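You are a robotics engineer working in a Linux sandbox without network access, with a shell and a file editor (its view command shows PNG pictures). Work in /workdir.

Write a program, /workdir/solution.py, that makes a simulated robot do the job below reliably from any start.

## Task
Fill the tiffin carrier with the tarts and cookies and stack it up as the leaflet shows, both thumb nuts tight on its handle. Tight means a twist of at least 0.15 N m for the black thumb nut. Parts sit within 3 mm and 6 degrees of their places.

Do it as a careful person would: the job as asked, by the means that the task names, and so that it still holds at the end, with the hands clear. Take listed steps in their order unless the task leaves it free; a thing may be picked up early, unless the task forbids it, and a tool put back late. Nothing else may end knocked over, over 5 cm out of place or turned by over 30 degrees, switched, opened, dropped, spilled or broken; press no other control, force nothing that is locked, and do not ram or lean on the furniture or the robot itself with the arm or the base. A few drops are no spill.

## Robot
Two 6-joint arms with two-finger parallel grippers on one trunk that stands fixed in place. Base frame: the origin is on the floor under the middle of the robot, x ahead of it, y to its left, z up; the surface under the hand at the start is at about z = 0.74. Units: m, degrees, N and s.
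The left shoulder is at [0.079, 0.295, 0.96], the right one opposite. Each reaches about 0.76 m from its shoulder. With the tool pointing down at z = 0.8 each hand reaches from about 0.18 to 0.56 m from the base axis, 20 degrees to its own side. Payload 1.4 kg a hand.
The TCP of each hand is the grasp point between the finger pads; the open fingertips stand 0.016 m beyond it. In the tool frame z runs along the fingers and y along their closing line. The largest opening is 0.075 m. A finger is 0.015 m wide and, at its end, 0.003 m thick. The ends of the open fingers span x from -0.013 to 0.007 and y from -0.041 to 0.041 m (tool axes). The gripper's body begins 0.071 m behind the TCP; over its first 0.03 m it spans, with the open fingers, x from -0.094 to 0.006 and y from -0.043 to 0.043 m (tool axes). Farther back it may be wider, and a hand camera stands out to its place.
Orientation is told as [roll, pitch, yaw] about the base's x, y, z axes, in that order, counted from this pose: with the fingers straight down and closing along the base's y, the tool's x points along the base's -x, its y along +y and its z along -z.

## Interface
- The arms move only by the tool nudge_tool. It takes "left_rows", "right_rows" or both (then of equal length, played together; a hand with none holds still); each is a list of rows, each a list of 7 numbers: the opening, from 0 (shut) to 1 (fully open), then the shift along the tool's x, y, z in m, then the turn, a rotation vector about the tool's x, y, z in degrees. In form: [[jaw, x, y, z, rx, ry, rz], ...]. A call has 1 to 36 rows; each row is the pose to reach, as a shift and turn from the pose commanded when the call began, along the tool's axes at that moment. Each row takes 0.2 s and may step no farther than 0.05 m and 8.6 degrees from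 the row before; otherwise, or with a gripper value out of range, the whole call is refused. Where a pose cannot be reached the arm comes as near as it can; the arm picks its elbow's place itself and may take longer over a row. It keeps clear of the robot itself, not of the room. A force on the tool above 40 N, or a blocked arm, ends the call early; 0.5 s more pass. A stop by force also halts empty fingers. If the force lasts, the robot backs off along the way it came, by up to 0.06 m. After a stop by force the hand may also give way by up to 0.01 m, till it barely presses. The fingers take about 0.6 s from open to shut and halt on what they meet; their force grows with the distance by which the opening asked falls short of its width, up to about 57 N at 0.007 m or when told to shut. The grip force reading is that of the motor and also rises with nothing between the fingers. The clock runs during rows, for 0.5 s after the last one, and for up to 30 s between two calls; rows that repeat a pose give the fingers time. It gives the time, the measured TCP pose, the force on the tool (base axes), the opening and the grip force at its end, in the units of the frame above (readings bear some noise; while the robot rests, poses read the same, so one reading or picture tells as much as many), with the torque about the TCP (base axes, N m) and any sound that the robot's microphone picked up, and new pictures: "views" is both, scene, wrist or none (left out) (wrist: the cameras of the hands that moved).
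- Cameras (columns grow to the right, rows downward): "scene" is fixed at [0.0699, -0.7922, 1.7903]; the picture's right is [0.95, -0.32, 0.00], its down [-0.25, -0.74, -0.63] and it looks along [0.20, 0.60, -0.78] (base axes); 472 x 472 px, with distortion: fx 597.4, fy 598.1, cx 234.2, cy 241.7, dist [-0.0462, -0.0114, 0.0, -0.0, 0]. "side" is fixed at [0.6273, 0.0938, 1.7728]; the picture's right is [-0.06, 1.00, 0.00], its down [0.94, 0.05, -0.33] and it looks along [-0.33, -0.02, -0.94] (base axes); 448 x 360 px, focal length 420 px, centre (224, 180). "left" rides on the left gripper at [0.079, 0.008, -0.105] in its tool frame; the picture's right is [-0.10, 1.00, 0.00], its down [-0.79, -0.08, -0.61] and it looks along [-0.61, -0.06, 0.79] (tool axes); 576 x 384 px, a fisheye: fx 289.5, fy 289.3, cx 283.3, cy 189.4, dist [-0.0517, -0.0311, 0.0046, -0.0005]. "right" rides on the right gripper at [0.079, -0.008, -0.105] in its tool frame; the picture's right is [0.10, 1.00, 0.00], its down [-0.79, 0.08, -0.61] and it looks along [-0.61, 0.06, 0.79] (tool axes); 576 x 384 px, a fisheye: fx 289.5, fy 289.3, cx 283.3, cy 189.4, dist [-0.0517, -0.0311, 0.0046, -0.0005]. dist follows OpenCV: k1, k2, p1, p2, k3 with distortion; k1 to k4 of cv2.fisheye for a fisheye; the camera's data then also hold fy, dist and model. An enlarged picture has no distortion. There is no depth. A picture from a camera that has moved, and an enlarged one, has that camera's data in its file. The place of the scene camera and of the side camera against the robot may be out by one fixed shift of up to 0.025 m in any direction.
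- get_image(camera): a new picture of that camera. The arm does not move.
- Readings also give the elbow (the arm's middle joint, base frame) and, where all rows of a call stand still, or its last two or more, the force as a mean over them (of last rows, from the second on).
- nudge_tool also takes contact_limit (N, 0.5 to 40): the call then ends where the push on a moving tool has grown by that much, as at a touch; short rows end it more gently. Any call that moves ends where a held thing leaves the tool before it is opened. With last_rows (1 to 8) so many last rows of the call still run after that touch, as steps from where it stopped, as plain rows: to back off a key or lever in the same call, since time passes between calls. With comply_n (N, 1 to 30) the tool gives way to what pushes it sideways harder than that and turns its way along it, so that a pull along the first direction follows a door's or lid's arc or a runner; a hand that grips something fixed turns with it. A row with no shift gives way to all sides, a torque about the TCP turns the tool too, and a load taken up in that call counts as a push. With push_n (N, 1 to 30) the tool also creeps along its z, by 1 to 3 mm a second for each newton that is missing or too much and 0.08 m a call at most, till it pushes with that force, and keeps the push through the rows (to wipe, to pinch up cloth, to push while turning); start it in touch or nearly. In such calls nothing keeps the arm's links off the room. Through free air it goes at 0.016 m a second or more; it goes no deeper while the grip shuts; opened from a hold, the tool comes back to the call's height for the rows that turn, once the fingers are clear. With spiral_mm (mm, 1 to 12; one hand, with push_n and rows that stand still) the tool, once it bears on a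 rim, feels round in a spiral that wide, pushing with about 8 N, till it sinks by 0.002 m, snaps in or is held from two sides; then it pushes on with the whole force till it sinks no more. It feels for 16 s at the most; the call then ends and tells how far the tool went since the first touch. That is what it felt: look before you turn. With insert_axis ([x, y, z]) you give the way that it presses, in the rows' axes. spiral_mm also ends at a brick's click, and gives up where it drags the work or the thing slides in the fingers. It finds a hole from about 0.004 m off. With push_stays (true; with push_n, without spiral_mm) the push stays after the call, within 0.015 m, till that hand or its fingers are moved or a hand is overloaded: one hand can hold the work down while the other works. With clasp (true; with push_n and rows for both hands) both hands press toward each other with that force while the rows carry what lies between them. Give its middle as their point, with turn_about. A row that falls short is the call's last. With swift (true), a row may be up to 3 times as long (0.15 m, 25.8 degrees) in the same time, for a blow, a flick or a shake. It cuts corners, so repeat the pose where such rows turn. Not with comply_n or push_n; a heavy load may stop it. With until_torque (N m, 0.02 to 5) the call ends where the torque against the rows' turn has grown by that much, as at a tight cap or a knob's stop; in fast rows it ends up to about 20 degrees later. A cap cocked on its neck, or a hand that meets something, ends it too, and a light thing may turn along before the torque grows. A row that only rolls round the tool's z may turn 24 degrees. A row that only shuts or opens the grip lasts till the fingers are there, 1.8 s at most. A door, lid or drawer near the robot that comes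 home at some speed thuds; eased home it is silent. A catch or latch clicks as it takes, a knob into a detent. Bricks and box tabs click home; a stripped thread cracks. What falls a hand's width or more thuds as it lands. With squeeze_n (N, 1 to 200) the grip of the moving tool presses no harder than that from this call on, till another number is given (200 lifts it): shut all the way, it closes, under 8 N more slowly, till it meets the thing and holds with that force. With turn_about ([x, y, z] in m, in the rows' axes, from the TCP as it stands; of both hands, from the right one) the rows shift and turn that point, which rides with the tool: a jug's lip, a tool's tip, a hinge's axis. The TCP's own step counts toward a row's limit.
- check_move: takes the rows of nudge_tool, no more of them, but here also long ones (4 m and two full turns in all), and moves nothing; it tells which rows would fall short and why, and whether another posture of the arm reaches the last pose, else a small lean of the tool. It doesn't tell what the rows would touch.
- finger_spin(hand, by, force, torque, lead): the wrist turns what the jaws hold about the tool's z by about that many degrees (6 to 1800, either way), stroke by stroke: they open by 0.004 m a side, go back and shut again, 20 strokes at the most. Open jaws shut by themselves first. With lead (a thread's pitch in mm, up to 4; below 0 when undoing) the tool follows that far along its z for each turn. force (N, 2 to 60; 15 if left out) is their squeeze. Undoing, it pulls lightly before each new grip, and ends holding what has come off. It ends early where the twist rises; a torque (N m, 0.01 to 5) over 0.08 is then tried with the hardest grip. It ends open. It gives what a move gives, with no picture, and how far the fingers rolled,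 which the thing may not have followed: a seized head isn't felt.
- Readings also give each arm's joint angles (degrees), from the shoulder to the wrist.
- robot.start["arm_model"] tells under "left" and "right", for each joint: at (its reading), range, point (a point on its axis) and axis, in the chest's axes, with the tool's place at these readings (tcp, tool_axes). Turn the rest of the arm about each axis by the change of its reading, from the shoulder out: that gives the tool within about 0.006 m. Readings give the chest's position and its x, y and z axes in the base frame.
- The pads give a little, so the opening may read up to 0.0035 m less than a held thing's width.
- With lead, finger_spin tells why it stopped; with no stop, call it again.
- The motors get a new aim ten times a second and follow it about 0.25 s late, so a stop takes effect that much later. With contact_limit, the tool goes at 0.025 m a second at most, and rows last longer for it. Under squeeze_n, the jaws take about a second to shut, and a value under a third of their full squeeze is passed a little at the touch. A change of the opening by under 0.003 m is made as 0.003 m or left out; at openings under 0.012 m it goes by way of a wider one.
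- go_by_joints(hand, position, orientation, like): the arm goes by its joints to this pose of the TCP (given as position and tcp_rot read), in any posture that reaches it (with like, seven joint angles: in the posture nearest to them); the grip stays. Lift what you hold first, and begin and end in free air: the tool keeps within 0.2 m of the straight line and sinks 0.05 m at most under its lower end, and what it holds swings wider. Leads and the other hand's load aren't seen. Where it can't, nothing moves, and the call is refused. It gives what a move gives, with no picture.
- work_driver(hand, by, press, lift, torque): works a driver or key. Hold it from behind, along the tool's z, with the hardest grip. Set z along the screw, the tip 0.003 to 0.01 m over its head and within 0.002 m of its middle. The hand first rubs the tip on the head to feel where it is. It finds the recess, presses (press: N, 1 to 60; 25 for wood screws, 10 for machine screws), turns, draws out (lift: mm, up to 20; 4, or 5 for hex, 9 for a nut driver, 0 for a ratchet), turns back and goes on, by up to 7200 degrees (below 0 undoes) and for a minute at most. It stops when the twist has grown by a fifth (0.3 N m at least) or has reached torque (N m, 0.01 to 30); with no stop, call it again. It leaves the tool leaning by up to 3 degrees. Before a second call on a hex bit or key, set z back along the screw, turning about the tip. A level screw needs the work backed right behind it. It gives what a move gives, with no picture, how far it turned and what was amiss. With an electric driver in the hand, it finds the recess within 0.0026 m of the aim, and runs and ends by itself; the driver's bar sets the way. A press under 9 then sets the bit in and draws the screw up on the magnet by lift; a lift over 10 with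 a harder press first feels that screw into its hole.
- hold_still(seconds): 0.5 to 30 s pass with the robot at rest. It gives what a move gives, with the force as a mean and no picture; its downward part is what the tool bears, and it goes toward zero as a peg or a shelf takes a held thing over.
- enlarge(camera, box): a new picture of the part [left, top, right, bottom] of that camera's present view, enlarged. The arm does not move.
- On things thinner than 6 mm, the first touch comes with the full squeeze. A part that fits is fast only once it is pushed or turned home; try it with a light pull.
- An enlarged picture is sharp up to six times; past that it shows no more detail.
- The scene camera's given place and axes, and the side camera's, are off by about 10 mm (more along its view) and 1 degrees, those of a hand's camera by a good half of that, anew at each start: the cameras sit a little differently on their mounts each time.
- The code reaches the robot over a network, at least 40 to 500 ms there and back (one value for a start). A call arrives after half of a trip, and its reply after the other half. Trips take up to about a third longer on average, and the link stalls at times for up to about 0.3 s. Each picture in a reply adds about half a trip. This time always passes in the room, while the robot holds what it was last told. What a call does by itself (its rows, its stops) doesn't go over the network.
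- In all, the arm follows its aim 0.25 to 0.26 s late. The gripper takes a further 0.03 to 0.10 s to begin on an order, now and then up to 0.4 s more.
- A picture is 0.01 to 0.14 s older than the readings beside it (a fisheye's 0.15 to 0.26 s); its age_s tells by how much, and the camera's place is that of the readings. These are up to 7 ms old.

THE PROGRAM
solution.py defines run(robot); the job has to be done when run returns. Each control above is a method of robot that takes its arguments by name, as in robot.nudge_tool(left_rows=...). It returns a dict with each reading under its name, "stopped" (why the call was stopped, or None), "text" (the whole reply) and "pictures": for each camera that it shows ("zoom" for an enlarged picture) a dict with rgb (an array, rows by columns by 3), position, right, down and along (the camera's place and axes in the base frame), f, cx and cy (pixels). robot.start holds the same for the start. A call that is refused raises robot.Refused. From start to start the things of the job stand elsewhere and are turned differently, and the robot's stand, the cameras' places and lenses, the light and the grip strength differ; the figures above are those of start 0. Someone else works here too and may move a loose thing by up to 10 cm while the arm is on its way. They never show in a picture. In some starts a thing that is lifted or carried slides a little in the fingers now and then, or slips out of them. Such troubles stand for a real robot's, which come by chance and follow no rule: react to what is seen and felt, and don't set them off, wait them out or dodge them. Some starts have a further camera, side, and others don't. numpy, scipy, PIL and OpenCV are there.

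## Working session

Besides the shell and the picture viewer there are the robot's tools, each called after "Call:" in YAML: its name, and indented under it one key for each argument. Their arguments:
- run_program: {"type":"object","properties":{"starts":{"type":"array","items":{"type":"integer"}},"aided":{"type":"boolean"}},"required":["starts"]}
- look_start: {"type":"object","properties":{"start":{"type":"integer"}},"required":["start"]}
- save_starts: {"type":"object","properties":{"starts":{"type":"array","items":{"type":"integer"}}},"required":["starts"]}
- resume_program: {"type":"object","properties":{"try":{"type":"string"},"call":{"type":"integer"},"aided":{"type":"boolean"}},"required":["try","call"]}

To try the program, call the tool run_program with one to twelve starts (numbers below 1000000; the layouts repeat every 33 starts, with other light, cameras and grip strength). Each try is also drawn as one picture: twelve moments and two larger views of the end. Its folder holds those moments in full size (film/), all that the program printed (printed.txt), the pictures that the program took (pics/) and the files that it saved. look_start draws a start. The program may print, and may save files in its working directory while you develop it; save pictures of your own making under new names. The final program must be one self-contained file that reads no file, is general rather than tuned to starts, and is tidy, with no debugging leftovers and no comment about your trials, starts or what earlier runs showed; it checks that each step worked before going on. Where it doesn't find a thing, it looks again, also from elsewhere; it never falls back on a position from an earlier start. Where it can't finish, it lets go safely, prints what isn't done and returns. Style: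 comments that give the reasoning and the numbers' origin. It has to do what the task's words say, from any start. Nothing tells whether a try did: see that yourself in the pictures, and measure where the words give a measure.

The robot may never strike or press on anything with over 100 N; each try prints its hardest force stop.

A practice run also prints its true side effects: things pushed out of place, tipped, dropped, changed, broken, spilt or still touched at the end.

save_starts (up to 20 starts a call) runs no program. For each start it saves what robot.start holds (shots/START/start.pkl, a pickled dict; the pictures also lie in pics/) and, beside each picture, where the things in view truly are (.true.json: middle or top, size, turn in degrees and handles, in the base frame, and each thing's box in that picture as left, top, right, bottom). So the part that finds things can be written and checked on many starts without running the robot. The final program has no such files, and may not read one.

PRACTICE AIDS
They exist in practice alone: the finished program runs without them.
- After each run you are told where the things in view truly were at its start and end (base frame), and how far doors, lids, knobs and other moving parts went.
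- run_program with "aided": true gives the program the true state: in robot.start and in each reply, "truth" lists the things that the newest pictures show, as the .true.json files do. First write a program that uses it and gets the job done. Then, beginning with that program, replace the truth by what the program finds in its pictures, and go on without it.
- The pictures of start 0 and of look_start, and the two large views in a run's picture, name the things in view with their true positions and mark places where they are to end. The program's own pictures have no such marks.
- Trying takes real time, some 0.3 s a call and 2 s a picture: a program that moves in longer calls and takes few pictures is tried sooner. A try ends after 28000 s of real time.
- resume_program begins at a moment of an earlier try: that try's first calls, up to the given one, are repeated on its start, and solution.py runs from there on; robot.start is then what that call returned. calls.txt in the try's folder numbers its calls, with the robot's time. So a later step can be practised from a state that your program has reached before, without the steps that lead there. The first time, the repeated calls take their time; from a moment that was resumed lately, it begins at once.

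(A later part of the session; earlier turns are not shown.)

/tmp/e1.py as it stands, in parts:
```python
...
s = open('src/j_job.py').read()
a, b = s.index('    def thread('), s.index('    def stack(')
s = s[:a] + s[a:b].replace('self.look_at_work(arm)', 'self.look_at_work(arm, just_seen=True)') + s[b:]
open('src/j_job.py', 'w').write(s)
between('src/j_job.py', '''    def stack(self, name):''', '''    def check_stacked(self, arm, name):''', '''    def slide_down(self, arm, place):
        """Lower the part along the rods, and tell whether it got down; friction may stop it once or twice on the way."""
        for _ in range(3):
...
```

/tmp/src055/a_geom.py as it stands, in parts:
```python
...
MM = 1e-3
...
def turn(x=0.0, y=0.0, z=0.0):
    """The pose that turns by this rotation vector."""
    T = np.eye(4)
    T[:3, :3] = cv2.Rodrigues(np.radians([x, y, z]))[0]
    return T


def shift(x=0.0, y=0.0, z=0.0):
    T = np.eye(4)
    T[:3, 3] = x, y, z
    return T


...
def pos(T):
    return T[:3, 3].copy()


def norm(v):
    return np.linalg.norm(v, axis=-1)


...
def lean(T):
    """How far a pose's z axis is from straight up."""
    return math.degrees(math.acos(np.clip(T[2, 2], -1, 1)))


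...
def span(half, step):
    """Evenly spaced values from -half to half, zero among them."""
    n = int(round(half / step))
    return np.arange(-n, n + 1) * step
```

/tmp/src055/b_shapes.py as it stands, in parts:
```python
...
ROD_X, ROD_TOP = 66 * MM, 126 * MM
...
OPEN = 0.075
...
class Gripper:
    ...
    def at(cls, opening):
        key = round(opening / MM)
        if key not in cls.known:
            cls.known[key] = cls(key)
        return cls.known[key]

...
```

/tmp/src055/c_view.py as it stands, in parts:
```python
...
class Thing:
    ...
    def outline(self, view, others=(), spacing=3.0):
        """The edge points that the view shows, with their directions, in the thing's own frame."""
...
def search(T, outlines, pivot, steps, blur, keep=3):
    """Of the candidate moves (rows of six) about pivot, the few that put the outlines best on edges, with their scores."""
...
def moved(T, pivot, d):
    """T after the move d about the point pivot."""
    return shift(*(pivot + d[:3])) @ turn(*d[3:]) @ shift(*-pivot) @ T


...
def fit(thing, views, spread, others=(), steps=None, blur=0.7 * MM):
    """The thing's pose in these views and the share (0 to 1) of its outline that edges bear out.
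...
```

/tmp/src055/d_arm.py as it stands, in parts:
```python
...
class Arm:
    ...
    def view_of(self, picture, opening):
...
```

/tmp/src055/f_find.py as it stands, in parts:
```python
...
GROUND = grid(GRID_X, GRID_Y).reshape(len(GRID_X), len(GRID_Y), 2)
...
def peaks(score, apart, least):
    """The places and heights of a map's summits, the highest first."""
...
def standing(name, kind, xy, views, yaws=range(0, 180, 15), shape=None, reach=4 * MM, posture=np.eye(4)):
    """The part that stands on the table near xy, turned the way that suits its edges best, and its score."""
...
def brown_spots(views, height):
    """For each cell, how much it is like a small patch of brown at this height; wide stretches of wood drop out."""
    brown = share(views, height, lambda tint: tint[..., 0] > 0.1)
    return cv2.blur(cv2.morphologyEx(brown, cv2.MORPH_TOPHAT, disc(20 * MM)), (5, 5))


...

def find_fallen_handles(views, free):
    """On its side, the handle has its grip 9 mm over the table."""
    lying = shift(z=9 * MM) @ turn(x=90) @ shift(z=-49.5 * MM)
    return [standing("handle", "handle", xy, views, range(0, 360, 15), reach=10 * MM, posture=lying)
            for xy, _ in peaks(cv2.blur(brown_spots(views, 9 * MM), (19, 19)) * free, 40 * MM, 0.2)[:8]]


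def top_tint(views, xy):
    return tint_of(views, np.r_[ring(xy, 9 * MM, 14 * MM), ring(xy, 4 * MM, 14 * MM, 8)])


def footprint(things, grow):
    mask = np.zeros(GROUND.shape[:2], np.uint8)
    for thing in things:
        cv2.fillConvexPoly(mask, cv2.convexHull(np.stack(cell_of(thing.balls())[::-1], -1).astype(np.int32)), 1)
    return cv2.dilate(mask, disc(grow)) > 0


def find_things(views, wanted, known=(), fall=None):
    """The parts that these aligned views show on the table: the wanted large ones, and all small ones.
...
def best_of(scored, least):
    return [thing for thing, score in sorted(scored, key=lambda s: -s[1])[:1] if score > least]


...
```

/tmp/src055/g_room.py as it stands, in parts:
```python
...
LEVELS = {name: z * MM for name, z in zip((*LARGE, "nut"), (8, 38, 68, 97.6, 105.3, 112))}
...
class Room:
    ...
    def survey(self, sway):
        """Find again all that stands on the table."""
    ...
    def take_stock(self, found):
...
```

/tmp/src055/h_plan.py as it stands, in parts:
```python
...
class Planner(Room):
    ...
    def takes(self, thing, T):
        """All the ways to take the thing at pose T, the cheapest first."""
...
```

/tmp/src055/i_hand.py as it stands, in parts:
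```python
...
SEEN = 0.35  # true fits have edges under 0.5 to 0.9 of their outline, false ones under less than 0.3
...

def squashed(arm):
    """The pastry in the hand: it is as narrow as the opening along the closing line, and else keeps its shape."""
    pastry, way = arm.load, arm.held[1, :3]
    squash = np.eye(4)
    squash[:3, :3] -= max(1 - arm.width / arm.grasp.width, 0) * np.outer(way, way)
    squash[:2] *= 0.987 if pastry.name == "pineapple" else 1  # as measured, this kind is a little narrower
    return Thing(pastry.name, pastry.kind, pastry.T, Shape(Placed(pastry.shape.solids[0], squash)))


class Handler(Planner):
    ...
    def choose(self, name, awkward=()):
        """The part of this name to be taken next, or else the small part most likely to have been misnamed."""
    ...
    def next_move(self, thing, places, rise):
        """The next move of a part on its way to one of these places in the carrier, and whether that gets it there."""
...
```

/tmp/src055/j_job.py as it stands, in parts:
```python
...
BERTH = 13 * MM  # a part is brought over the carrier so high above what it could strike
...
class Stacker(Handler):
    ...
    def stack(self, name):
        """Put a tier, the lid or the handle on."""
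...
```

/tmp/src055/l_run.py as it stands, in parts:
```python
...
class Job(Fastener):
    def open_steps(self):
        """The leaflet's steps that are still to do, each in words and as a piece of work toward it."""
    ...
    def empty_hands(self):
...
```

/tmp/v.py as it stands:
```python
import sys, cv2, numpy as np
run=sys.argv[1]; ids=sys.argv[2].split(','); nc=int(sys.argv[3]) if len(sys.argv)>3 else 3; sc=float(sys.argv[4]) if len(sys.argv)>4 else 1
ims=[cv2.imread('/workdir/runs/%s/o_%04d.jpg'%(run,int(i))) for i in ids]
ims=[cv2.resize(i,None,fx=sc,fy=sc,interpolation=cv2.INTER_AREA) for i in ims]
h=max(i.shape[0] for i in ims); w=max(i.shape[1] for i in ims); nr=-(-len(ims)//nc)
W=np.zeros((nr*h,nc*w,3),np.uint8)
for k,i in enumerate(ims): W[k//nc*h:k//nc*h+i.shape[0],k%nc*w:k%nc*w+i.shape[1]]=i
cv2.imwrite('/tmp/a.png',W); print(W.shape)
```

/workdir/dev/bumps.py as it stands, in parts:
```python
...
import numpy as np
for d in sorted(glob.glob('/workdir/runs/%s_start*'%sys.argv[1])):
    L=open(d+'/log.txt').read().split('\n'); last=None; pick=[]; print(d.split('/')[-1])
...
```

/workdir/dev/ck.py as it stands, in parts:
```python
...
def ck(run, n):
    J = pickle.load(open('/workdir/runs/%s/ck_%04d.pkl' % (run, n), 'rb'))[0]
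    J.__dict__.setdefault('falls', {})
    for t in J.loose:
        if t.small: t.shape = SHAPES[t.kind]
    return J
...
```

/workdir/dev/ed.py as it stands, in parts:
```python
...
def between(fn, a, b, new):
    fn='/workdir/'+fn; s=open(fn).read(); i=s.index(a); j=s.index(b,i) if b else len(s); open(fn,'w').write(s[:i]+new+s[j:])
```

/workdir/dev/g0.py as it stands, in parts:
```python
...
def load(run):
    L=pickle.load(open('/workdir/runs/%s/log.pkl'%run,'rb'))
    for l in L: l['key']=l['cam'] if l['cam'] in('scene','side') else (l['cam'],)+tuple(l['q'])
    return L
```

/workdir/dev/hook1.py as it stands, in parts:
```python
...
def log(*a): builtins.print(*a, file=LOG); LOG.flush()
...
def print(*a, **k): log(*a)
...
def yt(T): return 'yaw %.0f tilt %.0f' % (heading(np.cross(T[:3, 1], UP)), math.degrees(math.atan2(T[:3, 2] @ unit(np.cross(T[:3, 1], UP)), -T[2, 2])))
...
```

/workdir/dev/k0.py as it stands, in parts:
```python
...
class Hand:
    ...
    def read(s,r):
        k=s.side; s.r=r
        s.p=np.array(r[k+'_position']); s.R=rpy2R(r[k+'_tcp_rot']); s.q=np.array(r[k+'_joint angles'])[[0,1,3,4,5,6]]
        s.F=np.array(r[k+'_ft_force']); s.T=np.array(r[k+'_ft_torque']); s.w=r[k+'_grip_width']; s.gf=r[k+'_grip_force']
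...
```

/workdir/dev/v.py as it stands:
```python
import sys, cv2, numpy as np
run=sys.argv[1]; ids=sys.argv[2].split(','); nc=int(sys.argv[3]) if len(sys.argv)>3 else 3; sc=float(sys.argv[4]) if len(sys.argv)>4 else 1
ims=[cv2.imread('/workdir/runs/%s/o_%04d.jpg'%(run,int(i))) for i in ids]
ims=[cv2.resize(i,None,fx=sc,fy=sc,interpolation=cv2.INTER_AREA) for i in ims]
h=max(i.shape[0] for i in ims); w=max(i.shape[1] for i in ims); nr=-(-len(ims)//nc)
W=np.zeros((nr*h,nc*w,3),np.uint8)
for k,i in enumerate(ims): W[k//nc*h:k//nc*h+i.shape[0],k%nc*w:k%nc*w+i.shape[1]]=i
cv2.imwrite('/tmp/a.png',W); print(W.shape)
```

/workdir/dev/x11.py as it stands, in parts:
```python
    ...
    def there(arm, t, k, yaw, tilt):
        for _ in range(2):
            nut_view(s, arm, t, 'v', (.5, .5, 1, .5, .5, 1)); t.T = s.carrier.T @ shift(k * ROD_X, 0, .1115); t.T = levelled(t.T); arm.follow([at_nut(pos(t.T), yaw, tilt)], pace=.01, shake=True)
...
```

View /tmp/a.png

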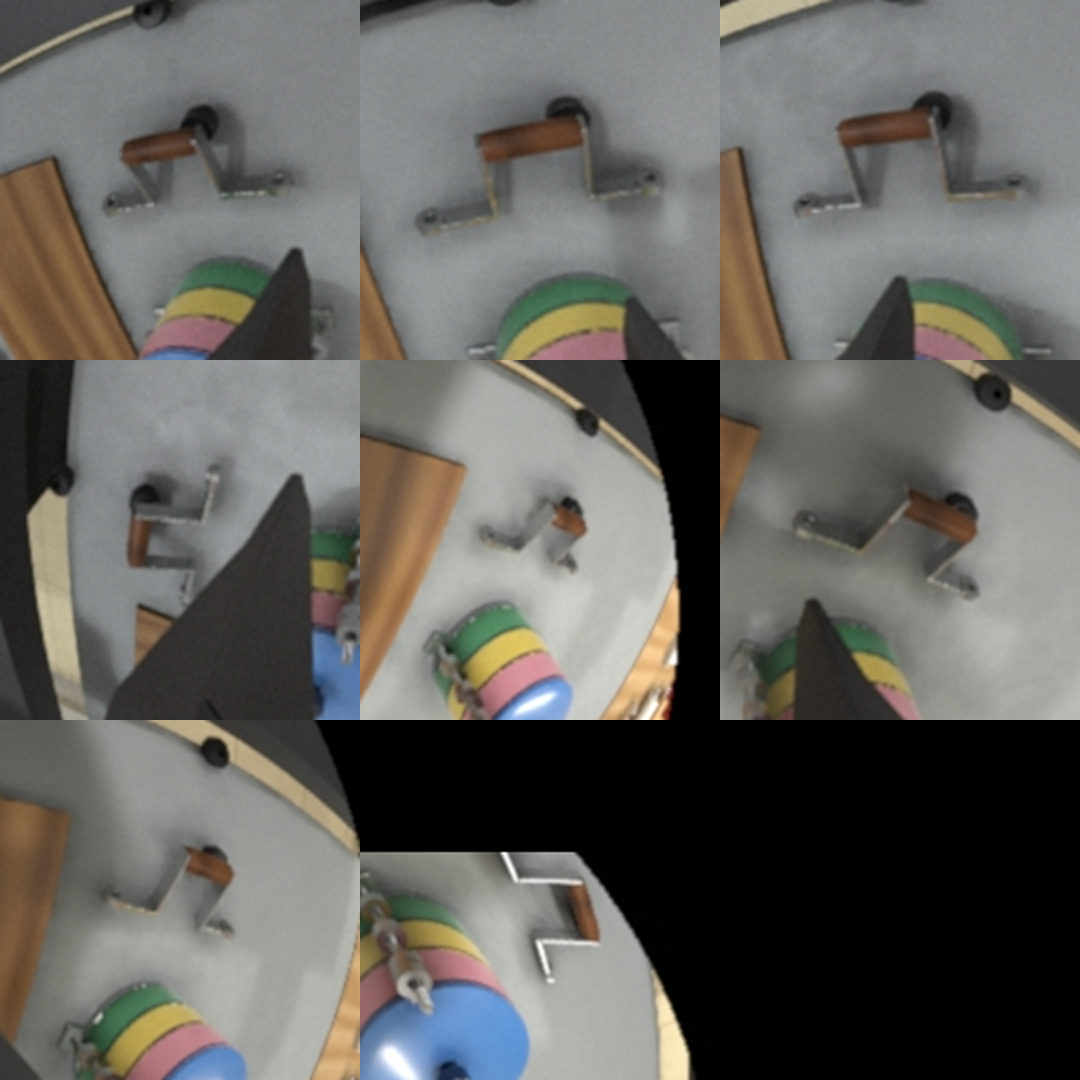

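```bash
cd /workdir && awk '/===== stack \[.yellow/{c++} c>=1' runs/055_start186/log.txt | grep -v "in hand\|fit yellow" | cut -c1-200 | sed -n 1,135p
```

```text
===== stack ['yellow'] 370
 370 pick yellow at 302.0 214.0 740.0 lean 0 right cost 1.2 yaw 88 tilt 20 -> 453.5 29.1 781.9 lean 0 yaw -16 tilt 20
   376 examine yellow lean 1 score 0.79 lead 0.28 d -4.5 4.3 6.5 1.0 0.2 -0.4
 376 pick yellow at 297.5 218.3 746.5 lean 1 right cost 0.9 yaw 87 tilt 21 -> 453.5 29.1 781.9 lean 0 yaw -16 tilt 20
   391 grip 0.0 -> 2.2 F 51.1
   399 fit base 0.73 d 5.4 5.3 1.8 0.1 -0.3 -0.2
   402 fit base 0.71 d -3.6 -1.8 -1.4 0.1 -0.5 0.0
   411 fit base 0.70 d -0.9 -0.1 0.1 -0.0 -0.6 0.0
      misses 0.4 -1.3 5.0 0.4 -1.5 4.8
   415 fit base 0.71 d 0.7 -0.9 -0.1 0.1 -0.6 0.0
      misses 0.3 0.6 3.5 0.3 0.3 4.0
   417 fit base 0.70 d -0.6 0.8 -0.2 0.1 -0.5 -0.1
      misses 0.2 0.0 -4.7 0.2 -0.4 -5.5
   420 fit base 0.71 d -0.2 -0.0 -0.3 0.1 -0.5 0.1
      misses 0.8 -0.4 -6.0 0.8 -0.7 -6.7
   422 fit base 0.70 d -0.4 -0.8 -0.3 0.2 -0.6 -0.3
   424 grip 11.0 -> 11.1 F 0.0
   427 fit base 0.72 d -0.1 1.3 0.5 0.1 0.4 -0.0
   427 fit base 0.70 d 0.0 -0.5 -0.5 -0.2 -0.1 0.0
===== put_in ['chocolate'] 427
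 427 pick chocolate at 262.0 -60.0 740.0 lean 0 left cost 6.8 yaw -72 tilt 20 -> 438.0 59.8 785.5 lean 0 yaw -58 tilt 20
   433 examine chocolate doubt 0.03 -> chocolate lean 1 score 0.76 lead 0.43 d 1.4 -6.0 4.6 (2.0s)
 433 pick chocolate at 263.3 -66.3 744.6 lean 1 left cost 6.3 yaw -73 tilt 22 -> 438.0 59.8 785.5 lean 0 yaw -58 tilt 20
   436 fit chocolate 0.80 d -0.8 -0.0 0.4 -0.8 0.0 -0.0
   439 fit chocolate 0.77 d 0.6 0.3 -0.4 -0.5 -0.0 -0.0
   443 fit chocolate 0.77 d -0.7 -0.8 0.1 -0.5 -0.0 -0.0
   444 grip 0.0 -> 27.4 F 1.1
   447 fit chocolate 0.82 d 0.8 0.1 -1.5 -0.4 -0.2 -0.5
   452 fit base 0.72 d 1.1 -5.4 0.4 -0.5 -0.1 0.7
   452 fit chocolate 0.83 d 0.4 -0.5 -0.4 -0.5 -0.4 -0.4
   459 fit base 0.71 d -0.2 -1.2 -0.2 -0.6 -0.1 0.1
   459 fit chocolate 0.86 d 0.1 0.0 -0.0 -0.4 -0.1 0.1
   463 fit base 0.71 d 0.7 0.6 -0.1 -0.6 -0.1 0.1
   463 fit chocolate 0.83 d 0.3 -0.3 -0.2 -0.4 0.0 -0.2
   467 fit base 0.70 d -0.2 -0.4 0.2 -0.6 -0.1 -0.1
   467 fit chocolate 0.87 d 0.1 0.0 -0.0 -0.6 -0.3 -0.0
      SET chocolate 21.5 23.6 42.8 yaw -58 tilt 20
   470 grip 35.4 -> 35.2 F 0.0
   472 grip 32.2 -> 32.2 F 0.1
   475 fit base 0.74 d -0.4 0.8 0.3 -0.6 -0.0 -0.2
   475 fit chocolate 0.89 d -2.5 0.2 0.0 -0.1 -0.0 0.0
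      AFTER 21.8 24.8 42.4
===== put_in ['chocolate'] 475
 475 pick chocolate at 254.0 -298.0 740.0 lean 0 right cost 7.2 yaw -63 tilt 20 -> 427.1 11.6 786.2 lean 1 yaw 27 tilt 20
   480 examine chocolate doubt 0.04 -> chocolate lean 1 score 0.71 lead 0.41 d -0.3 -0.7 2.8 (0.9s)
 480 pick chocolate at 253.7 -299.0 742.8 lean 1 right cost 7.1 yaw -76 tilt 21 -> 427.1 11.6 786.2 lean 1 yaw 27 tilt 20
   483 fit chocolate 0.77 d -1.2 -0.8 0.4 -0.5 0.2 -0.0
   487 fit chocolate 0.79 d 0.3 0.3 -0.3 -0.3 0.1 0.0
   491 fit chocolate 0.79 d -0.2 0.1 0.1 -0.6 0.2 -0.0
   492 grip 0.0 -> 26.6 F 1.4
   495 fit chocolate 0.77 d -1.2 1.2 -0.8 -0.3 0.5 0.2
  [498 nudge_tool] heard: thud | stopped in row 1 (right hand): the held thing left the tool; the commanded pose is now the measured one
Setback with the four chocolate pastries: the chocolate slipped in the fingers.
===== recover [] 498
   499 grip 0.0 -> 0.0 F 12.8
   500 grip 9.0 -> 9.2 F 0.0
 stock 454.6 30.7 72.5 pink 530.0 366.0 740.0 0.00; lid 574.0 228.0 740.0 0.00; handle 382.0 86.0 740.0 0.00; nut 624.0 2.0 740.0 0.02; nut 364.0 42.0 740.0 0.02; cashew 314.0 96.0 740.0 0.04; cashew 
===== review [] 541
   547 fit base 0.83 d -0.3 -0.4 4.0 -0.1 -0.1 1.7
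   548 examine chocolate doubt 0.00 -> chocolate lean 83 score 0.19 lead 0.02 d -2.0 18.2 1.5 (0.9s)
   549 examine chocolate doubt 0.00 -> chocolate lean 80 score 0.52 lead 0.24 d -9.4 9.0 -2.5 (0.7s)
   549 fit chocolate 0.72 d 0.1 -0.4 2.4 -0.4 -0.4 0.2
   550 examine chocolate doubt 0.00 -> chocolate lean 154 score 0.07 lead 0.07 d -11.7 -6.6 -1.0 (0.8s)
   551 examine chocolate doubt 0.00 -> chocolate lean 1 score 0.78 lead 0.58 d -2.1 -0.9 0.7 (0.7s)
   551 fit chocolate 0.80 d -0.1 0.0 0.1 0.2 -0.0 -0.0
   filling   off: -21.7 25.2 50.3 | 21.0 24.3 42.1
===== put_in ['chocolate'] 551
 551 pick chocolate at 424.1 16.4 794.3 lean 81 right cost 66.9 yaw 133 tilt -16 -> 362.1 -17.1 742.2 lean 12 yaw 30 tilt 53
   557 fit base 0.80 d -3.8 1.6 -0.4 0.3 -0.1 -0.0
   557 fit chocolate 0.71 d -0.7 0.8 -1.1 0.5 0.7 -1.1
   564 fit base 0.80 d 0.0 1.4 -1.6 1.3 -0.5 -0.1
   564 fit chocolate 0.70 d 0.1 -0.4 0.8 -0.3 -0.3 0.2
   571 fit base 0.38 d 3.1 1.6 2.2 0.2 -0.6 -0.3
   571 fit chocolate 0.57 d 2.1 -2.9 -5.5 0.4 0.3 0.1
   572 grip 0.0 -> 32.6 F 2.4
   573 grip 35.4 -> 35.2 F 0.1
Setback with the four chocolate pastries: the fingers did not close on the chocolate.
===== recover [] 573
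 stock 455.6 30.8 72.5 pink 530.0 366.0 740.0 0.00; lid 574.0 228.0 740.0 0.00; handle 382.0 88.0 740.0 0.00; nut 626.0 4.0 740.0 0.01; nut 364.0 40.0 740.0 0.02; cashew 308.0 12.0 740.0 0.04; cashew 
===== review [] 617
   622 fit base 0.55 d 2.3 -0.1 6.9 0.3 -1.0 3.0
   623 examine chocolate doubt 0.00 -> chocolate lean 88 score 0.15 lead 0.12 d 1.0 -20.0 -1.2 (0.8s)
   624 examine chocolate doubt 0.00 -> chocolate lean 85 score 0.44 lead 0.23 d -10.7 3.9 -4.7 (0.6s)
   624 fit chocolate 0.55 d 0.2 0.1 0.0 0.0 -0.0 0.5
   625 examine chocolate doubt 0.00 -> chocolate lean 155 score 0.00 lead 0.01 d -8.1 -5.6 0.7 (0.6s)
   626 examine chocolate doubt 0.00 -> chocolate lean 9 score 0.83 lead 0.56 d -11.0 1.4 -5.9 (0.7s)
   626 fit chocolate 0.61 d -1.3 -2.4 -0.0 0.0 -0.1 -0.0
   filling   off: -25.4 24.5 46.7 | 19.1 33.0 42.3
===== put_in ['chocolate'] 626
 626 pick chocolate at 426.9 12.0 792.9 lean 85 right cost 67.0 yaw 137 tilt -28 -> 330.1 -25.1 742.2 lean 12 yaw 30 tilt 48
   632 fit base 0.37 d -8.3 -0.3 3.4 0.4 -0.3 -2.0
   632 fit chocolate 0.68 d 5.9 0.4 -1.7 -0.6 -1.3 4.6
   639 fit base 0.35 d 1.8 4.9 -1.0 0.5 -0.4 0.2
   639 fit chocolate 0.75 d -0.6 -2.6 -4.4 -1.0 -1.6 2.5
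Setback with the four chocolate pastries: the right hand fell short of its goal.
===== recover [] 641
 stock 462.0 32.0 75.0 pink 530.0 366.0 740.0 0.00; lid 574.0 226.0 740.0 0.00; handle 382.0 86.0 740.0 0.00; nut 624.0 2.0 740.0 0.02; cashew 250.0 -154.0 740.0 0.02; cashew 314.0 96.0 740.0 0.03; ca
===== review [] 677
   682 fit base 0.59 d 2.9 0.5 6.8 0.5 -1.5 -0.2
   683 examine chocolate doubt 0.00 -> chocolate lean 87 score 0.17 lead 0.08 d 1.0 -20.2 -1.8 (0.9s)
   684 examine chocolate doubt 0.00 -> chocolate lean 155 score 0.14 lead 0.04 d -6.9 3.1 -4.6 (0.5s)
   685 examine chocolate doubt 0.00 -> chocolate lean 82 score -0.01 lead 0.02 d 17.8 3.4 5.6 (1.1s)
   686 examine chocolate doubt 0.00 -> chocolate lean 8 score 0.78 lead 0.42 d -12.6 -0.6 -4.6 (0.5s)
   686 fit chocolate 0.63 d -1.1 -2.2 -0.0 0.1 -0.1 0.0
   filling   off: 16.8 34.2 42.6
===== put_in ['chocolate'] 686
 686 pick chocolate at 435.2 57.3 788.8 lean 0 left cost 20.2 yaw -42 tilt 10 -> 448.1 59.5 788.6 lean 2 yaw -90 tilt 10
   691 fit base 0.38 d -1.0 -4.5 -0.9 -0.5 0.0 -4.4
   691 fit chocolate 0.67 d -3.6 2.0 -0.0 0.1 -0.1 0.0
   694 fit base 0.47 d -2.8 0.1 -1.8 -0.5 -0.3 -0.5
   694 fit chocolate 0.66 d 3.9 -1.2 0.0 0.0 -0.0 -0.0
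   696 fit base 0.48 d 0.1 -0.2 0.6 -0.5 -0.6 -2.1
   696 fit chocolate 0.70 d -1.9 0.2 0.0 0.0 -0.0 0.0
   697 grip 0.0 -> 24.4 F 3.1
   700 fit chocolate 0.60 d 2.8 -1.1 -2.0 1.7 2.2 -2.3
   705 fit base 0.38 d 1.3 -0.8 -3.5 0.0 0.1 4.5
   705 fit chocolate 0.67 d -0.3 -1.0 -1.4 2.3 0.8 -2.3
   712 fit base 0.47 d -2.2 0.5 1.4 0.0 -0.3 2.8
   712 fit chocolate 0.70 d -0.8 0.3 0.3 -1.0 -2.9 3.7
   716 fit base 0.50 d -0.7 -1.2 -0.2 -0.6 0.5 -0.4
   716 fit chocolate 0.77 d 0.8 1.2 1.7 -1.7 -3.3 3.5
   720 fit base 0.44 d 1.4 1.4 0.0 0.2 0.1 -0.1
   720 fit chocolate 0.77 d 1.2 1.7 1.7 -0.3 -4.8 4.6
      SET chocolate 22.9 20.5 43.6 yaw -88 tilt 10
   723 grip 35.4 -> 35.5 F 0.1
   725 grip 32.2 -> 31.4 F 0.0
   728 fit base 0.44 d -2.3 -1.0 -2.3 -0.2 0.1 -1.5
   728 fit chocolate 0.60 d -0.2 -4.5 0.0 -0.1 -0.1 -0.0
      AFTER 17.9 21.2 42.1
===== put_in ['chocolate'] 728
 728 pick chocolate at 514.0 -204.0 748.0 lean 0 right cost 8.5 yaw 108 tilt 20 -> 486.6 41.8 782.0 lean 0 yaw 16 tilt 20
   734 examine chocolate doubt 0.15 -> chocolate lean 1 score 0.74 lead 0.48 d -4.0 0.4 1.2 (0.6s)
 734 pick chocolate at 509.7 -203.5 749.2 lean 1 right cost 8.8 yaw 29 tilt 20 -> 430.9 12.1 782.2 lean 0 yaw 25 tilt 20
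   736 fit chocolate 0.82 d 2.1 1.1 0.0 0.1 -0.2 -0.0
   739 fit chocolate 0.80 d -0.2 -0.9 -0.2 0.2 -0.0 -0.0
```

```bash
cd /workdir && python dev/v.py 055_start186 547,549,557,564,571,622 3 0.8; grep -A1 "^49[5-8] \|^55[2-9] \|^56[0-9] \|^57[0-3] " runs/055_start186/calls.log | grep -v "^--" | cut -c1-130 | head -50
```

```text
(922, 1383, 3)
496 right rows 6 pos [0.2633, -0.3004, 0.9153] rot [-2.2, -20.5, -76.5] F [0.5, -0.7, -0.4] w 26.6 gf 1.6 
      follow  off -0.1 0.8 -2.1 0.2 -0.1 -0.0
497 right rows 18 pos [0.4277, 0.021, 0.9339] rot [-4.9, -24.5, 26.9] F [-0.8, -2.0, -0.9] w 22.9 gf 13.9 
      follow  off 2.3 -0.1 2.0 0.3 -0.1 0.1
498 right rows 14 pos [0.4274, 0.02, 0.9246] rot [-5.0, -24.2, 26.8] F [-4.6, -3.7, -1.0] w 0.0 gf 12.8 
499 right rows 3 pos [0.427, 0.0205, 0.9248] rot [-5.0, -24.2, 26.9] F [-0.7, -2.2, -0.2] w 0.0 gf 12.8 
552 left rows 6 pos [0.5043, 0.0493, 0.9146] rot [-6.7, 7.2, 57.8] F [-4.7, 1.4, -2.5] w 74.7 gf 0.0 
      follow  off -0.6 -2.6 0.1 0.2 0.3 0.0
553 left rows 32 pos [0.1937, 0.4531, 0.9713] rot [1.3, 2.0, 48.5] F [0.8, 0.7, 1.0] w 74.7 gf 0.1 
      follow shake off -0.9 -1.1 -0.3 -0.1 -0.4 -0.1
554 right rows 30 pos [0.4098, 0.0342, 0.9149] rot [-5.0, 13.6, 130.1] F [-3.0, -5.8, -1.1] w 35.2 gf 0.1 
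      follow  off -0.8 0.9 1.0 0.0 0.0 -0.1
555 right rows 14 pos [0.4101, 0.0342, 0.8511] rot [-4.6, 13.7, 130.7] F [-3.2, -4.3, -0.5] w 35.2 gf 0.0 
      follow shake off -0.9 0.5 -2.7 -0.3 0.3 0.4
558 right rows 15 pos [0.409, 0.0357, 0.8291] rot [-5.4, 13.1, 129.0] F [0.3, 1.3, 0.5] w 35.2 gf 0.1 
      follow shake off 2.4 -0.4 7.6 -0.3 -0.8 -0.0
559 right rows 10 pos [0.4091, 0.0354, 0.8277] rot [-5.3, 12.9, 129.1] F [-0.1, -0.8, 3.3] w 35.2 gf 0.1 
      follow shake off 2.4 -0.7 6.1 -0.2 -0.6 0.1
560 right rows 10 pos [0.4081, 0.0359, 0.8272] rot [-5.4, 12.8, 129.0] F [-0.2, -0.1, 4.3] w 35.2 gf 0.2 
      follow shake off 1.5 -0.2 5.6 -0.1 -0.6 -0.0
561 right rows 10 pos [0.4073, 0.0367, 0.8266] rot [-5.5, 13.0, 129.4] F [2.1, 3.8, 7.0] w 35.2 gf 0.2 
      follow shake off 0.8 0.6 5.0 -0.1 -0.8 0.4
562 right rows 10 pos [0.4082, 0.0352, 0.8255] rot [-5.2, 12.8, 128.8] F [-1.6, -1.0, 7.0] w 35.2 gf 0.6 
      follow shake off 1.5 -1.0 4.0 -0.2 -0.5 -0.3
565 right rows 14 pos [0.4052, 0.0348, 0.8064] rot [-5.2, 12.7, 128.7] F [-3.1, -3.3, 6.8] w 34.8 gf 0.0 
      follow shake off -1.4 -1.7 0.2 -0.8 0.3 -0.6
566 right rows 10 pos [0.406, 0.0346, 0.8066] rot [-5.8, 12.5, 129.0] F [-2.0, -0.9, 7.8] w 34.8 gf 0.2 
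      follow shake off -0.5 -1.7 0.2 -0.3 -0.0 -0.1
567 right rows 10 pos [0.4061, 0.0347, 0.8065] rot [-5.6, 12.4, 129.0] F [-3.5, -1.4, 7.4] w 34.8 gf 0.1 
      follow shake off -0.5 -1.7 0.1 -0.3 0.2 -0.2
568 right rows 10 pos [0.4063, 0.0347, 0.8065] rot [-5.6, 12.5, 129.1] F [-2.1, -0.3, 9.2] w 34.8 gf 0.0 
      follow shake off -0.3 -1.7 0.1 -0.4 0.2 -0.1
569 right rows 10 pos [0.4062, 0.0348, 0.8063] rot [-5.5, 12.4, 129.0] F [-5.6, -3.9, 7.7] w 34.8 gf 0.0 
      follow shake off -0.4 -1.6 -0.1 -0.4 0.3 -0.2
572 right rows 3 pos [0.4055, 0.035, 0.8061] rot [-5.3, 12.3, 128.9] F [-3.5, -2.8, 7.6] w 32.6 gf 2.4 {'squeeze_n': 1.9}
573 right rows 3 pos [0.405, 0.0344, 0.806] rot [-5.2, 12.3, 128.8] F [-1.6, -0.2, 8.2] w 35.2 gf 0.1 
574 right rows 6 pos [0.4063, 0.0365, 0.8849] rot [-5.9, 9.9, 129.7] F [-2.4, -3.2, -0.9] w 35.5 gf 0.2 
```

View /tmp/a.png

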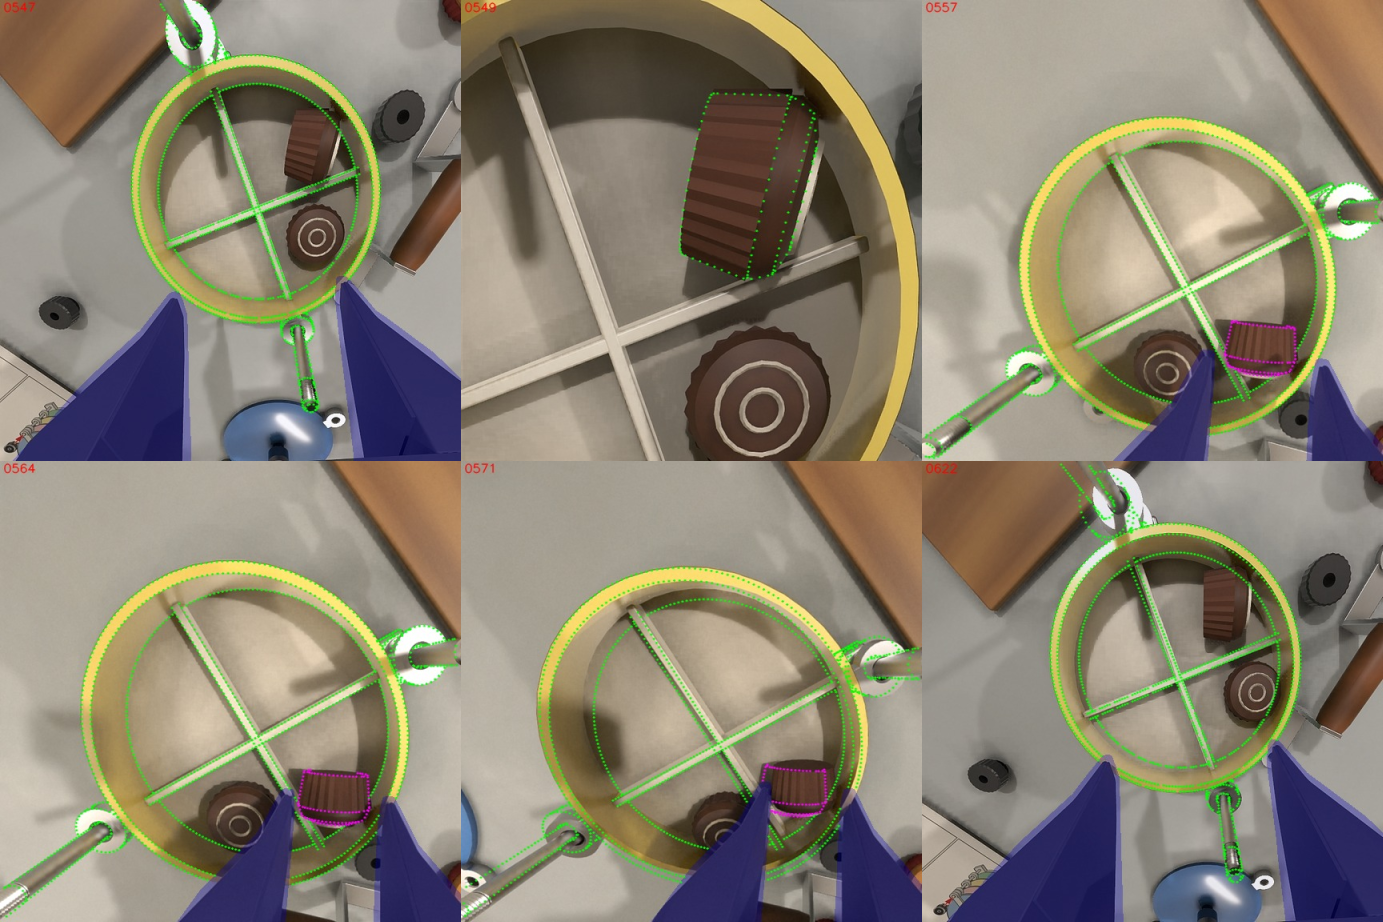

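```bash
cd /workdir && head -3 runs/055_start180/calls.txt && cat > dev/replay.py <<'EOF'
# Replays a recorded run offline: usage exec(...) after setting SRC; then job = resume(run, n)
import pickle, sys, os, re, glob, json, time, types, numpy as np, cv2
src = ''.join(open(f).read() for f in sorted(glob.glob(SRC + '/*.py')))
exec(compile(src, 'src', 'exec'))
exec(compile(open('/workdir/dev/hook0.py').read(), 'hook0', 'exec'))
_mod = types.ModuleType('sol'); sys.modules['sol'] = _mod
for _k, _c in list(globals().items()):
    if isinstance(_c, type): setattr(_mod, _k, _c)
def f1(x): return ' '.join('%.1f' % v for v in np.ravel(x))
class Diverged(Exception): pass
class Replay:
    Refused = Diverged
    def __init__(s, run, n):
        d = '/workdir/runs/%s/' % run; s.n = n
        s.kinds = {int(l.split()[0]): l.split()[3] for l in open(d + 'calls.txt') if l[:1].isdigit()}
        fs = sorted([f for f in os.listdir(d + 'pics') if f.endswith('.png') and not f.startswith('000')], key=lambda f: int(f.split('_')[0]))
        s.pics = dict(zip([k for k, v in s.kinds.items() if v in ('enlarge', 'get_image')], [d + 'pics/' + f for f in fs]))
        s.rep = {}
        for l in open(d + 'calls.log'):
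            m = re.match(r'(\d+) (\w+) rows \d+ pos (\[.*?\]) rot (\[.*?\]) F (\[.*?\]) w (\S+) gf (\S+)', l)
            if m: q = m[2]; s.rep[int(m[1])] = {q + '_position': eval(m[3]), q + '_tcp_rot': eval(m[4]), q + '_ft_force': eval(m[5]), q + '_grip_width': float(m[6]) / 1000, q + '_grip_force': float(m[7]), 'stopped': None}
        for l in open(d + 'log.txt'):
            m = re.match(r'\s+\[(\d+) nudge_tool\].*?(stopped.*)', l)
            if m and int(m[1]) in s.rep: s.rep[int(m[1])]['stopped'] = m[2]
    def step(s, kind):
        s.n += 1
        if s.kinds.get(s.n) != kind: raise Diverged('%d %s' % (s.n, kind))
    def pic(s):
        f = s.pics[s.n]; p = json.load(open(f[:-3] + 'json')); p['rgb'] = cv2.imread(f)[..., ::-1].copy(); return p
    def nudge_tool(s, **k): s.step('nudge_tool'); return s.rep[s.n]
    def enlarge(s, **k): s.step('enlarge'); return {'pictures': {'zoom': s.pic()}}
    def get_image(s, camera): s.step('get_image'); return {'pictures': {camera: s.pic()}}
def resume(run, n):
    J = pickle.load(open('/workdir/runs/%s/ck_%04d.pkl' % (run, n), 'rb'))[0]; R = Replay(run, n)
    for a in J.arms: a.robot = R; a.reply = {'stopped': None}
    return J, R
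def steps(run, pattern):
    return [(m[1], int(m[2])) for l in open('/workdir/runs/%s/log.txt' % run) for m in [re.match(r'===== (%s.*) (\d+)$' % pattern, l)] if m]
EOF
cat > /tmp/ey.py <<'EOF'
import sys
SRC='/tmp/src'+sys.argv[1]
exec(open('/workdir/dev/replay.py').read())
def eye_turns(thing, view, others=()):
    found=[]; steps_=np.outer(span(6,0.5), np.r_[0,0,0,thing.T[:3,2]])
    for yaw in range(0,180,12):
        T=thing.T@turn(z=yaw); X,along=thing.at(T).outline(view,others); own=norm(X[:,:2])>58*MM
        if own.sum()>=10:
            d,score=search(T,[(view,(X[own],along[own]))],pos(T),steps_,0.7*MM,keep=1)[0]
            found.append((yaw+d[5],score,own.sum()))
        else: found.append((yaw,0,0))
    return np.array(found)
_refit=refit; OUT=[]
def refit(thing, view, spread, steps, others=(), least=SEEN):
    ok=_refit(thing,view,spread,steps,others,least)
    if ok and thing.kind=='lid':
        t0=time.time(); F=eye_turns(thing,view,others); OUT.append((run,R.n,F,time.time()-t0))
    return ok
for run in sorted(os.path.basename(d) for d in glob.glob('/workdir/runs/%s_start*'%sys.argv[1])):
    for name,n in steps(run,r"stack \['lid")[:1]:
        J,R=resume(run,n); k=len(OUT)
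        try: J.stack('lid')
        except Exception as e: print('  !',repr(e))
        print(run[-3:],' '.join('%.2f/%.2f'%(F[0,1],F[2:-1,1][F[2:-1,2]>25].max()) for _,_,F,_ in OUT[k:]))
pickle.dump(OUT,open('/tmp/ey%s.pkl'%sys.argv[1],'wb')); print(np.mean([o[3] for o in OUT]))
EOF
(OMP_NUM_THREADS=1 python /tmp/ey.py 049 > /tmp/o1.txt 2>&1 &  OMP_NUM_THREADS=1 python /tmp/ey.py 055 > /tmp/o2.txt 2>&1; wait); cat /tmp/o1.txt /tmp/o2.txt | cut -c1-160
```

```text
1 5.3 s nudge_tool
2 7.7 s nudge_tool
3 10.6 s nudge_tool
138 0.52/0.20 0.52/0.18 0.43/0.28 0.70/0.27 0.72/0.27 0.73/0.27 0.72/0.28 0.71/0.25 0.75/0.26 0.74/0.27 0.74/0.28 0.72/0.26 0.75/0.26 0.74/0.28 0.72/0.24 0.68/0
139 0.66/0.16 0.69/0.17 0.70/0.17 0.57/0.24 0.68/0.24 0.72/0.26 0.73/0.26 0.55/0.21 0.52/0.17
142 0.55/0.14 0.59/0.19 0.54/0.11 0.50/0.34 0.57/0.30 0.60/0.30 0.56/0.29 0.55/0.32 0.60/0.25 0.64/0.27 0.50/0.24 0.54/0.24
145 0.72/0.15 0.72/0.16 0.69/0.21 0.55/0.34 0.59/0.27 0.57/0.28 0.57/0.28 0.59/0.26 0.57/0.28 0.51/0.27 0.47/0.33
146 0.58/0.14 0.62/0.17 0.50/0.14 0.60/0.47 0.57/0.34 0.54/0.31 0.55/0.32 0.53/0.32 0.56/0.34 0.60/0.33 0.53/0.33 0.57/0.30 0.53/0.29 0.56/0.29 0.55/0.19
148 0.66/0.17 0.69/0.19 0.52/0.25 0.58/0.33 0.66/0.30 0.67/0.28 0.66/0.30 0.68/0.29 0.67/0.29 0.68/0.27 0.69/0.27 0.56/0.27 0.52/0.22
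151 0.68/0.13 0.76/0.16 0.77/0.16 0.46/0.44 0.52/0.30 0.49/0.39 0.53/0.32 0.58/0.28 0.55/0.29 0.50/0.31 0.54/0.35 0.53/0.27 0.55/0.30 0.49/0.37 0.53/0.30 0.54/0
152 0.71/0.22 0.71/0.15 0.78/0.15 0.57/0.29 0.65/0.26 0.70/0.28 0.64/0.29 0.72/0.28 0.73/0.27 0.64/0.19 0.49/0.21
160 0.62/0.16 0.71/0.15 0.68/0.17 0.67/0.23 0.68/0.23 0.77/0.23 0.70/0.23 0.65/0.19 0.57/0.18
163 0.50/0.20 0.54/0.17 0.50/0.11 0.61/0.25 0.61/0.23 0.61/0.23 0.63/0.25 0.63/0.22 0.62/0.24 0.59/0.24 0.65/0.23
0.07533936133751502
166 0.72/0.21 0.78/0.18 0.73/0.20 0.47/0.44 0.49/0.30 0.60/0.28 0.58/0.26 0.58/0.26 0.61/0.25 0.68/0.24 0.57/0.21 0.49/0.19
172 0.73/0.15 0.76/0.16 0.72/0.17 0.56/0.35 0.46/0.22 0.52/0.22 0.53/0.21 0.55/0.21 0.54/0.21 0.61/0.21 0.52/0.16 0.51/0.20
174 0.72/0.15 0.74/0.13 0.65/0.11 0.58/0.46 0.43/0.34 0.47/0.25 0.45/0.25 0.53/0.26 0.56/0.26 0.44/0.17 0.42/0.22
175 0.62/0.13 0.70/0.16 0.66/0.10 0.57/0.34 0.47/0.46 0.49/0.34 0.51/0.31 0.55/0.31 0.57/0.29 0.41/0.33 0.56/0.31 0.55/0.29 0.56/0.30 0.44/0.31 0.56/0.27 0.54/0
176 0.65/0.13 0.68/0.13 0.53/0.15 0.64/0.34 0.58/0.51 0.57/0.42 0.59/0.38 0.58/0.39 0.59/0.33 0.59/0.28 0.49/0.29 0.55/0.20
  ! Failed('the lid does not sit in its place')
180 0.06/0.54 0.05/0.54 0.16/0.49 0.30/0.67 0.28/0.68 0.32/0.62 0.22/0.66 0.31/0.63 0.31/0.64 0.28/0.66 0.32/0.67 0.41/0.38
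189 0.64/0.14 0.69/0.19 0.66/0.15 0.60/0.34 0.57/0.31 0.60/0.30 0.58/0.32 0.58/0.30 0.63/0.28 0.60/0.32 0.60/0.31 0.62/0.29 0.57/0.22 0.55/0.22 0.63/0.24 0.50/0
190 0.68/0.16 0.69/0.14 0.66/0.11 0.60/0.46 0.62/0.45 0.57/0.25 0.57/0.26 0.58/0.25 0.61/0.26 0.58/0.23 0.60/0.23 0.54/0.19
194 0.49/0.16 0.61/0.16 0.54/0.17 0.57/0.34 0.57/0.30 0.58/0.27 0.58/0.26 0.58/0.26 0.59/0.26 0.56/0.25 0.58/0.27 0.62/0.24 0.65/0.24 0.54/0.23 0.57/0.20
195 0.73/0.20 0.78/0.14 0.72/0.12 0.41/0.35 0.49/0.32 0.52/0.31 0.58/0.22 0.61/0.21 0.56/0.23 0.47/0.21
197 0.56/0.14 0.59/0.16 0.50/0.13 0.58/0.34 0.54/0.52 0.56/0.47 0.55/0.38 0.56/0.39 0.58/0.37 0.60/0.26 0.53/0.24 0.52/0.24 0.51/0.21
0.1297567590966925
```

```bash
cd /workdir && cat > /tmp/ey2.py <<'EOF'
import sys
SRC='/tmp/src055'
exec(open('/workdir/dev/replay.py').read())
def eyes_at(thing, view, others, yaw, reach):
    T=thing.T@turn(z=yaw); X,along=thing.at(T).outline(view,others); own=norm(X[:,:2])>58*MM
    if own.sum()<25: return 0,yaw,0
    d,score=search(T,[(view,(X[own],along[own]))],pos(T),np.outer(span(reach,0.5), np.r_[0,0,0,thing.T[:3,2]]),0.7*MM,keep=1)[0]
    return score,yaw+d[5],own.sum()
_refit=refit; OUT=[]
def refit(thing, view, spread, steps, others=(), least=SEEN):
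    ok=_refit(thing,view,spread,steps,others,least)
    if ok and thing.kind in('tier','base'):
        now=eyes_at(thing,view,others,0,1); OUT.append(now[0])
        if now[0]<0.42:
            t0=time.time(); b=max(eyes_at(thing,view,others,y,6) for y in range(0,180,12))
            if b[0]>now[0]+0.08: print(run[-3:],R.n,thing.name,'now %.2f %d best %.2f yaw %.1f n %d  %.1fs'%(now[0],now[2],b[0],b[1],b[2],time.time()-t0),flush=True)
    return ok
for run in ['055_start'+a for a in sys.argv[1:]]:
    for name,n in steps(run,r"(?:stack|put_in|recover|start_nut)"):
        J,R=resume(run,n)
        try:
            if name.startswith('recover'):
                J.empty_hands(); J.survey=types.MethodType(lambda s,w: Room.survey(s,w),J)
                continue
            J.open_steps()[0][1]()
        except Exception as e:
            if not isinstance(e,Failed): print('  !',run,name,n,repr(e))
    print(run,len(OUT),np.percentile(OUT,[1,5,25,50]),flush=True)
EOF
(OMP_NUM_THREADS=1 timeout 560 python /tmp/ey2.py 180 195 174 > /tmp/o1.txt 2>&1 &  OMP_NUM_THREADS=1 timeout 560 python /tmp/ey2.py 186 175 197 > /tmp/o2.txt 2>&1; wait); cat /tmp/o1.txt /tmp/o2.txt | cut -c1-160 | head -70
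```

```text
180 842 base now 0.00 0 best 0.13 yaw 42.0 n 96  1.0s
180 1093 base now 0.00 0 best 0.38 yaw 95.5 n 31  1.0s
180 1191 base now 0.30 374 best 0.39 yaw 30.0 n 144  0.9s
055_start180 206 [0.3  0.41 0.51 0.56]
195 914 base now 0.00 0 best 0.24 yaw 157.0 n 67  1.0s
055_start195 417 [0.34 0.42 0.49 0.54]
174 582 base now 0.00 0 best 0.12 yaw 70.5 n 295  0.7s
186 691 base now 0.38 298 best 0.48 yaw 9.0 n 302  1.1s
055_start186 84 [0.33 0.38 0.52 0.56]
175 955 base now 0.00 0 best 0.22 yaw 67.0 n 69  0.9s
055_start175 234 [0.35 0.41 0.5  0.55]
197 753 base now 0.00 0 best 0.38 yaw 170.5 n 46  2.5s
055_start197 410 [0.36 0.41 0.5  0.55]
```

```bash
cd /workdir && cat > /tmp/e2.py <<'EOF'
import sys; sys.path.insert(0, '/workdir/dev')
from ed import sub, between
between('src/i_hand.py', 'def refit(thing, view, spread, steps, others=(), least=SEEN):', 'def squashed(arm):', '''def turned_to_eyes(thing, view, others):
    """A round part suits most of its outline at any turn. If its eyes are clearly elsewhere, this gives it turned there."""
    def scored(yaw, reach):
        T = thing.T @ turn(z=yaw)
        X, along = thing.at(T).outline(view, others)
        out, steps = norm(X[:, :2]) > 58 * MM, np.outer(span(reach, 0.5), np.r_[0, 0, 0, T[:3, 2]])
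        found = search(T, [(view, (X[out], along[out]))], pos(T), steps, 0.7 * MM, keep=1) if out.sum() >= 25 else []
        return [(thing.at(moved(T, pos(T), d)), score) for d, score in found]

    # The eyes score 0.4 to 0.8 where they are, and no other turn comes out 0.2 ahead of the true one.
    now = [score for _, score in scored(0, 1) if score < 0.4]
    return best_of([found for yaw in range(0, 180, 12) for found in scored(yaw, 6)], max(now[0] + 0.2, 0.4)) if now else []


def refit(thing, view, spread, steps, others=(), least=SEEN):
    """Fit the thing to the view (spread in mm and degrees); it stays as it was if the view doesn't bear it out."""
    spread = np.multiply(spread, [MM, MM, MM, 1, 1, 1])
    T, support = fit(thing, [view], spread, others, steps)
    if support > least and thing.kind in ("base", "tier", "lid"):
        for turned in turned_to_eyes(thing.at(T), view, others):
            T, support = fit(turned, [view], spread, others)
    if support > least:
        thing.T = T
    return support > least


''')
between('src/f_find.py', 'def find_fallen_handles(views, free):', 'def top_tint(views, xy):', '''def find_fallen_handles(views, free):
    """On its side the handle has its grip 9 mm over the table, or up to 18 mm higher on the board or on a small part."""
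    found = []
    for height in (9, 18, 27):
        lying = shift(z=height * MM) @ turn(x=math.degrees(math.acos((height - 9) / 49.5))) @ shift(z=-49.5 * MM)
        found += [standing("handle", "handle", xy, views, range(0, 360, 15), reach=10 * MM, posture=lying)
                  for xy, _ in peaks(cv2.blur(brown_spots(views, height * MM), (19, 19)) * free, 40 * MM, 0.2)[:5]]
    return found


''')
EOF
python /tmp/e2.py; grep -n -A8 "^def tool\|^def lifted" src/a_geom.py; cat > /tmp/h2.py <<'EOF'
exec(open('/workdir/dev/ck.py').read())
run='055_start166'
J=ck(run,951)
ns=[910,914,916,918,920,922,924,926,931,935,937,939,941,943,945,947]
views=[J.arms[k>=8].view_of(pic(run,n),OPEN) for k,n in enumerate(ns)]
free=~footprint([J.carrier],0); t0=time.time()
for t,s in find_fallen_handles(views, free & (norm(GROUND - J.falls['handle']) < 0.15)): print('side',f1(t.middle*1000),round(lean(t.T)),round(s,2))
print(time.time()-t0)
J.take_stock(find_things(views,['handle'],[J.carrier],J.falls['handle']))
print([(t.name,f1(t.middle*1000),round(t.doubt,2)) for t in J.loose])
h=J.choose('handle'); h.examined=True
for m in J.takes(h,h.T)[:3]: print(m.cost,m.arm.side,yt(m.start@m.grasp.T))
m,last=J.next_move(h,[shift(z=LEVELS['handle'])],ROD_TOP-LEVELS['handle']+BERTH); print(m.cost,last,m.arm and yt(m.end@m.grasp.T))
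EOF
OMP_NUM_THREADS=1 python /tmp/h2.py
```

```text
94:def lifted(T, height):
95-    """Tool poses (one or many) raised by height; by the robot's beam they come forward, too, out from under it."""
96-    T = raised(T, height)
97-    T[..., 0, 3] += np.clip(BEAM_FACE + 0.033 - T[..., 0, 3], 0, 0.6 * height)
98-    return T
99-
100-
101-def flat(point, yaw=0.0):
102-    return shift(*point) @ turn(z=yaw)
--
110:def tool(point, yaw, tilt=0.0, roll=0.0):
111-    """A tool pose; tilt swings the fingers from straight down toward the direction yaw."""
112-    return flat(point, yaw) @ turn(y=-tilt) @ turn(x=roll) @ TOOL_DOWN
113-
114-
115-def grid(*axes):
116-    return np.stack(np.meshgrid(*axes, indexing="ij"), -1).reshape(-1, len(axes))
117-
118-
side 272.5 101.1 749.0 90 0.35
side 281.0 88.9 749.0 90 0.22
side 274.1 99.8 754.3 80 0.38
side 275.1 101.0 759.6 69 0.44
4.6091015338897705
[('handle', '275.1 101.0 759.6', 0.0), ('nut', '172.1 112.0 749.0', np.float64(0.08)), ('cashew', '558.1 556.0 750.0', np.float64(0.77)), ('chocolate', '488.1 648.0 750.0', np.float64(0.29)), ('chocolate', '256.1 124.0 750.0', 0.2)]
13.142164508928333 left yaw -3 tilt 11
13.27974675751477 right yaw -3 tilt 11
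89.6453456202091 right yaw -3 tilt 19
94.54677189750448 True yaw 172 tilt -50
```

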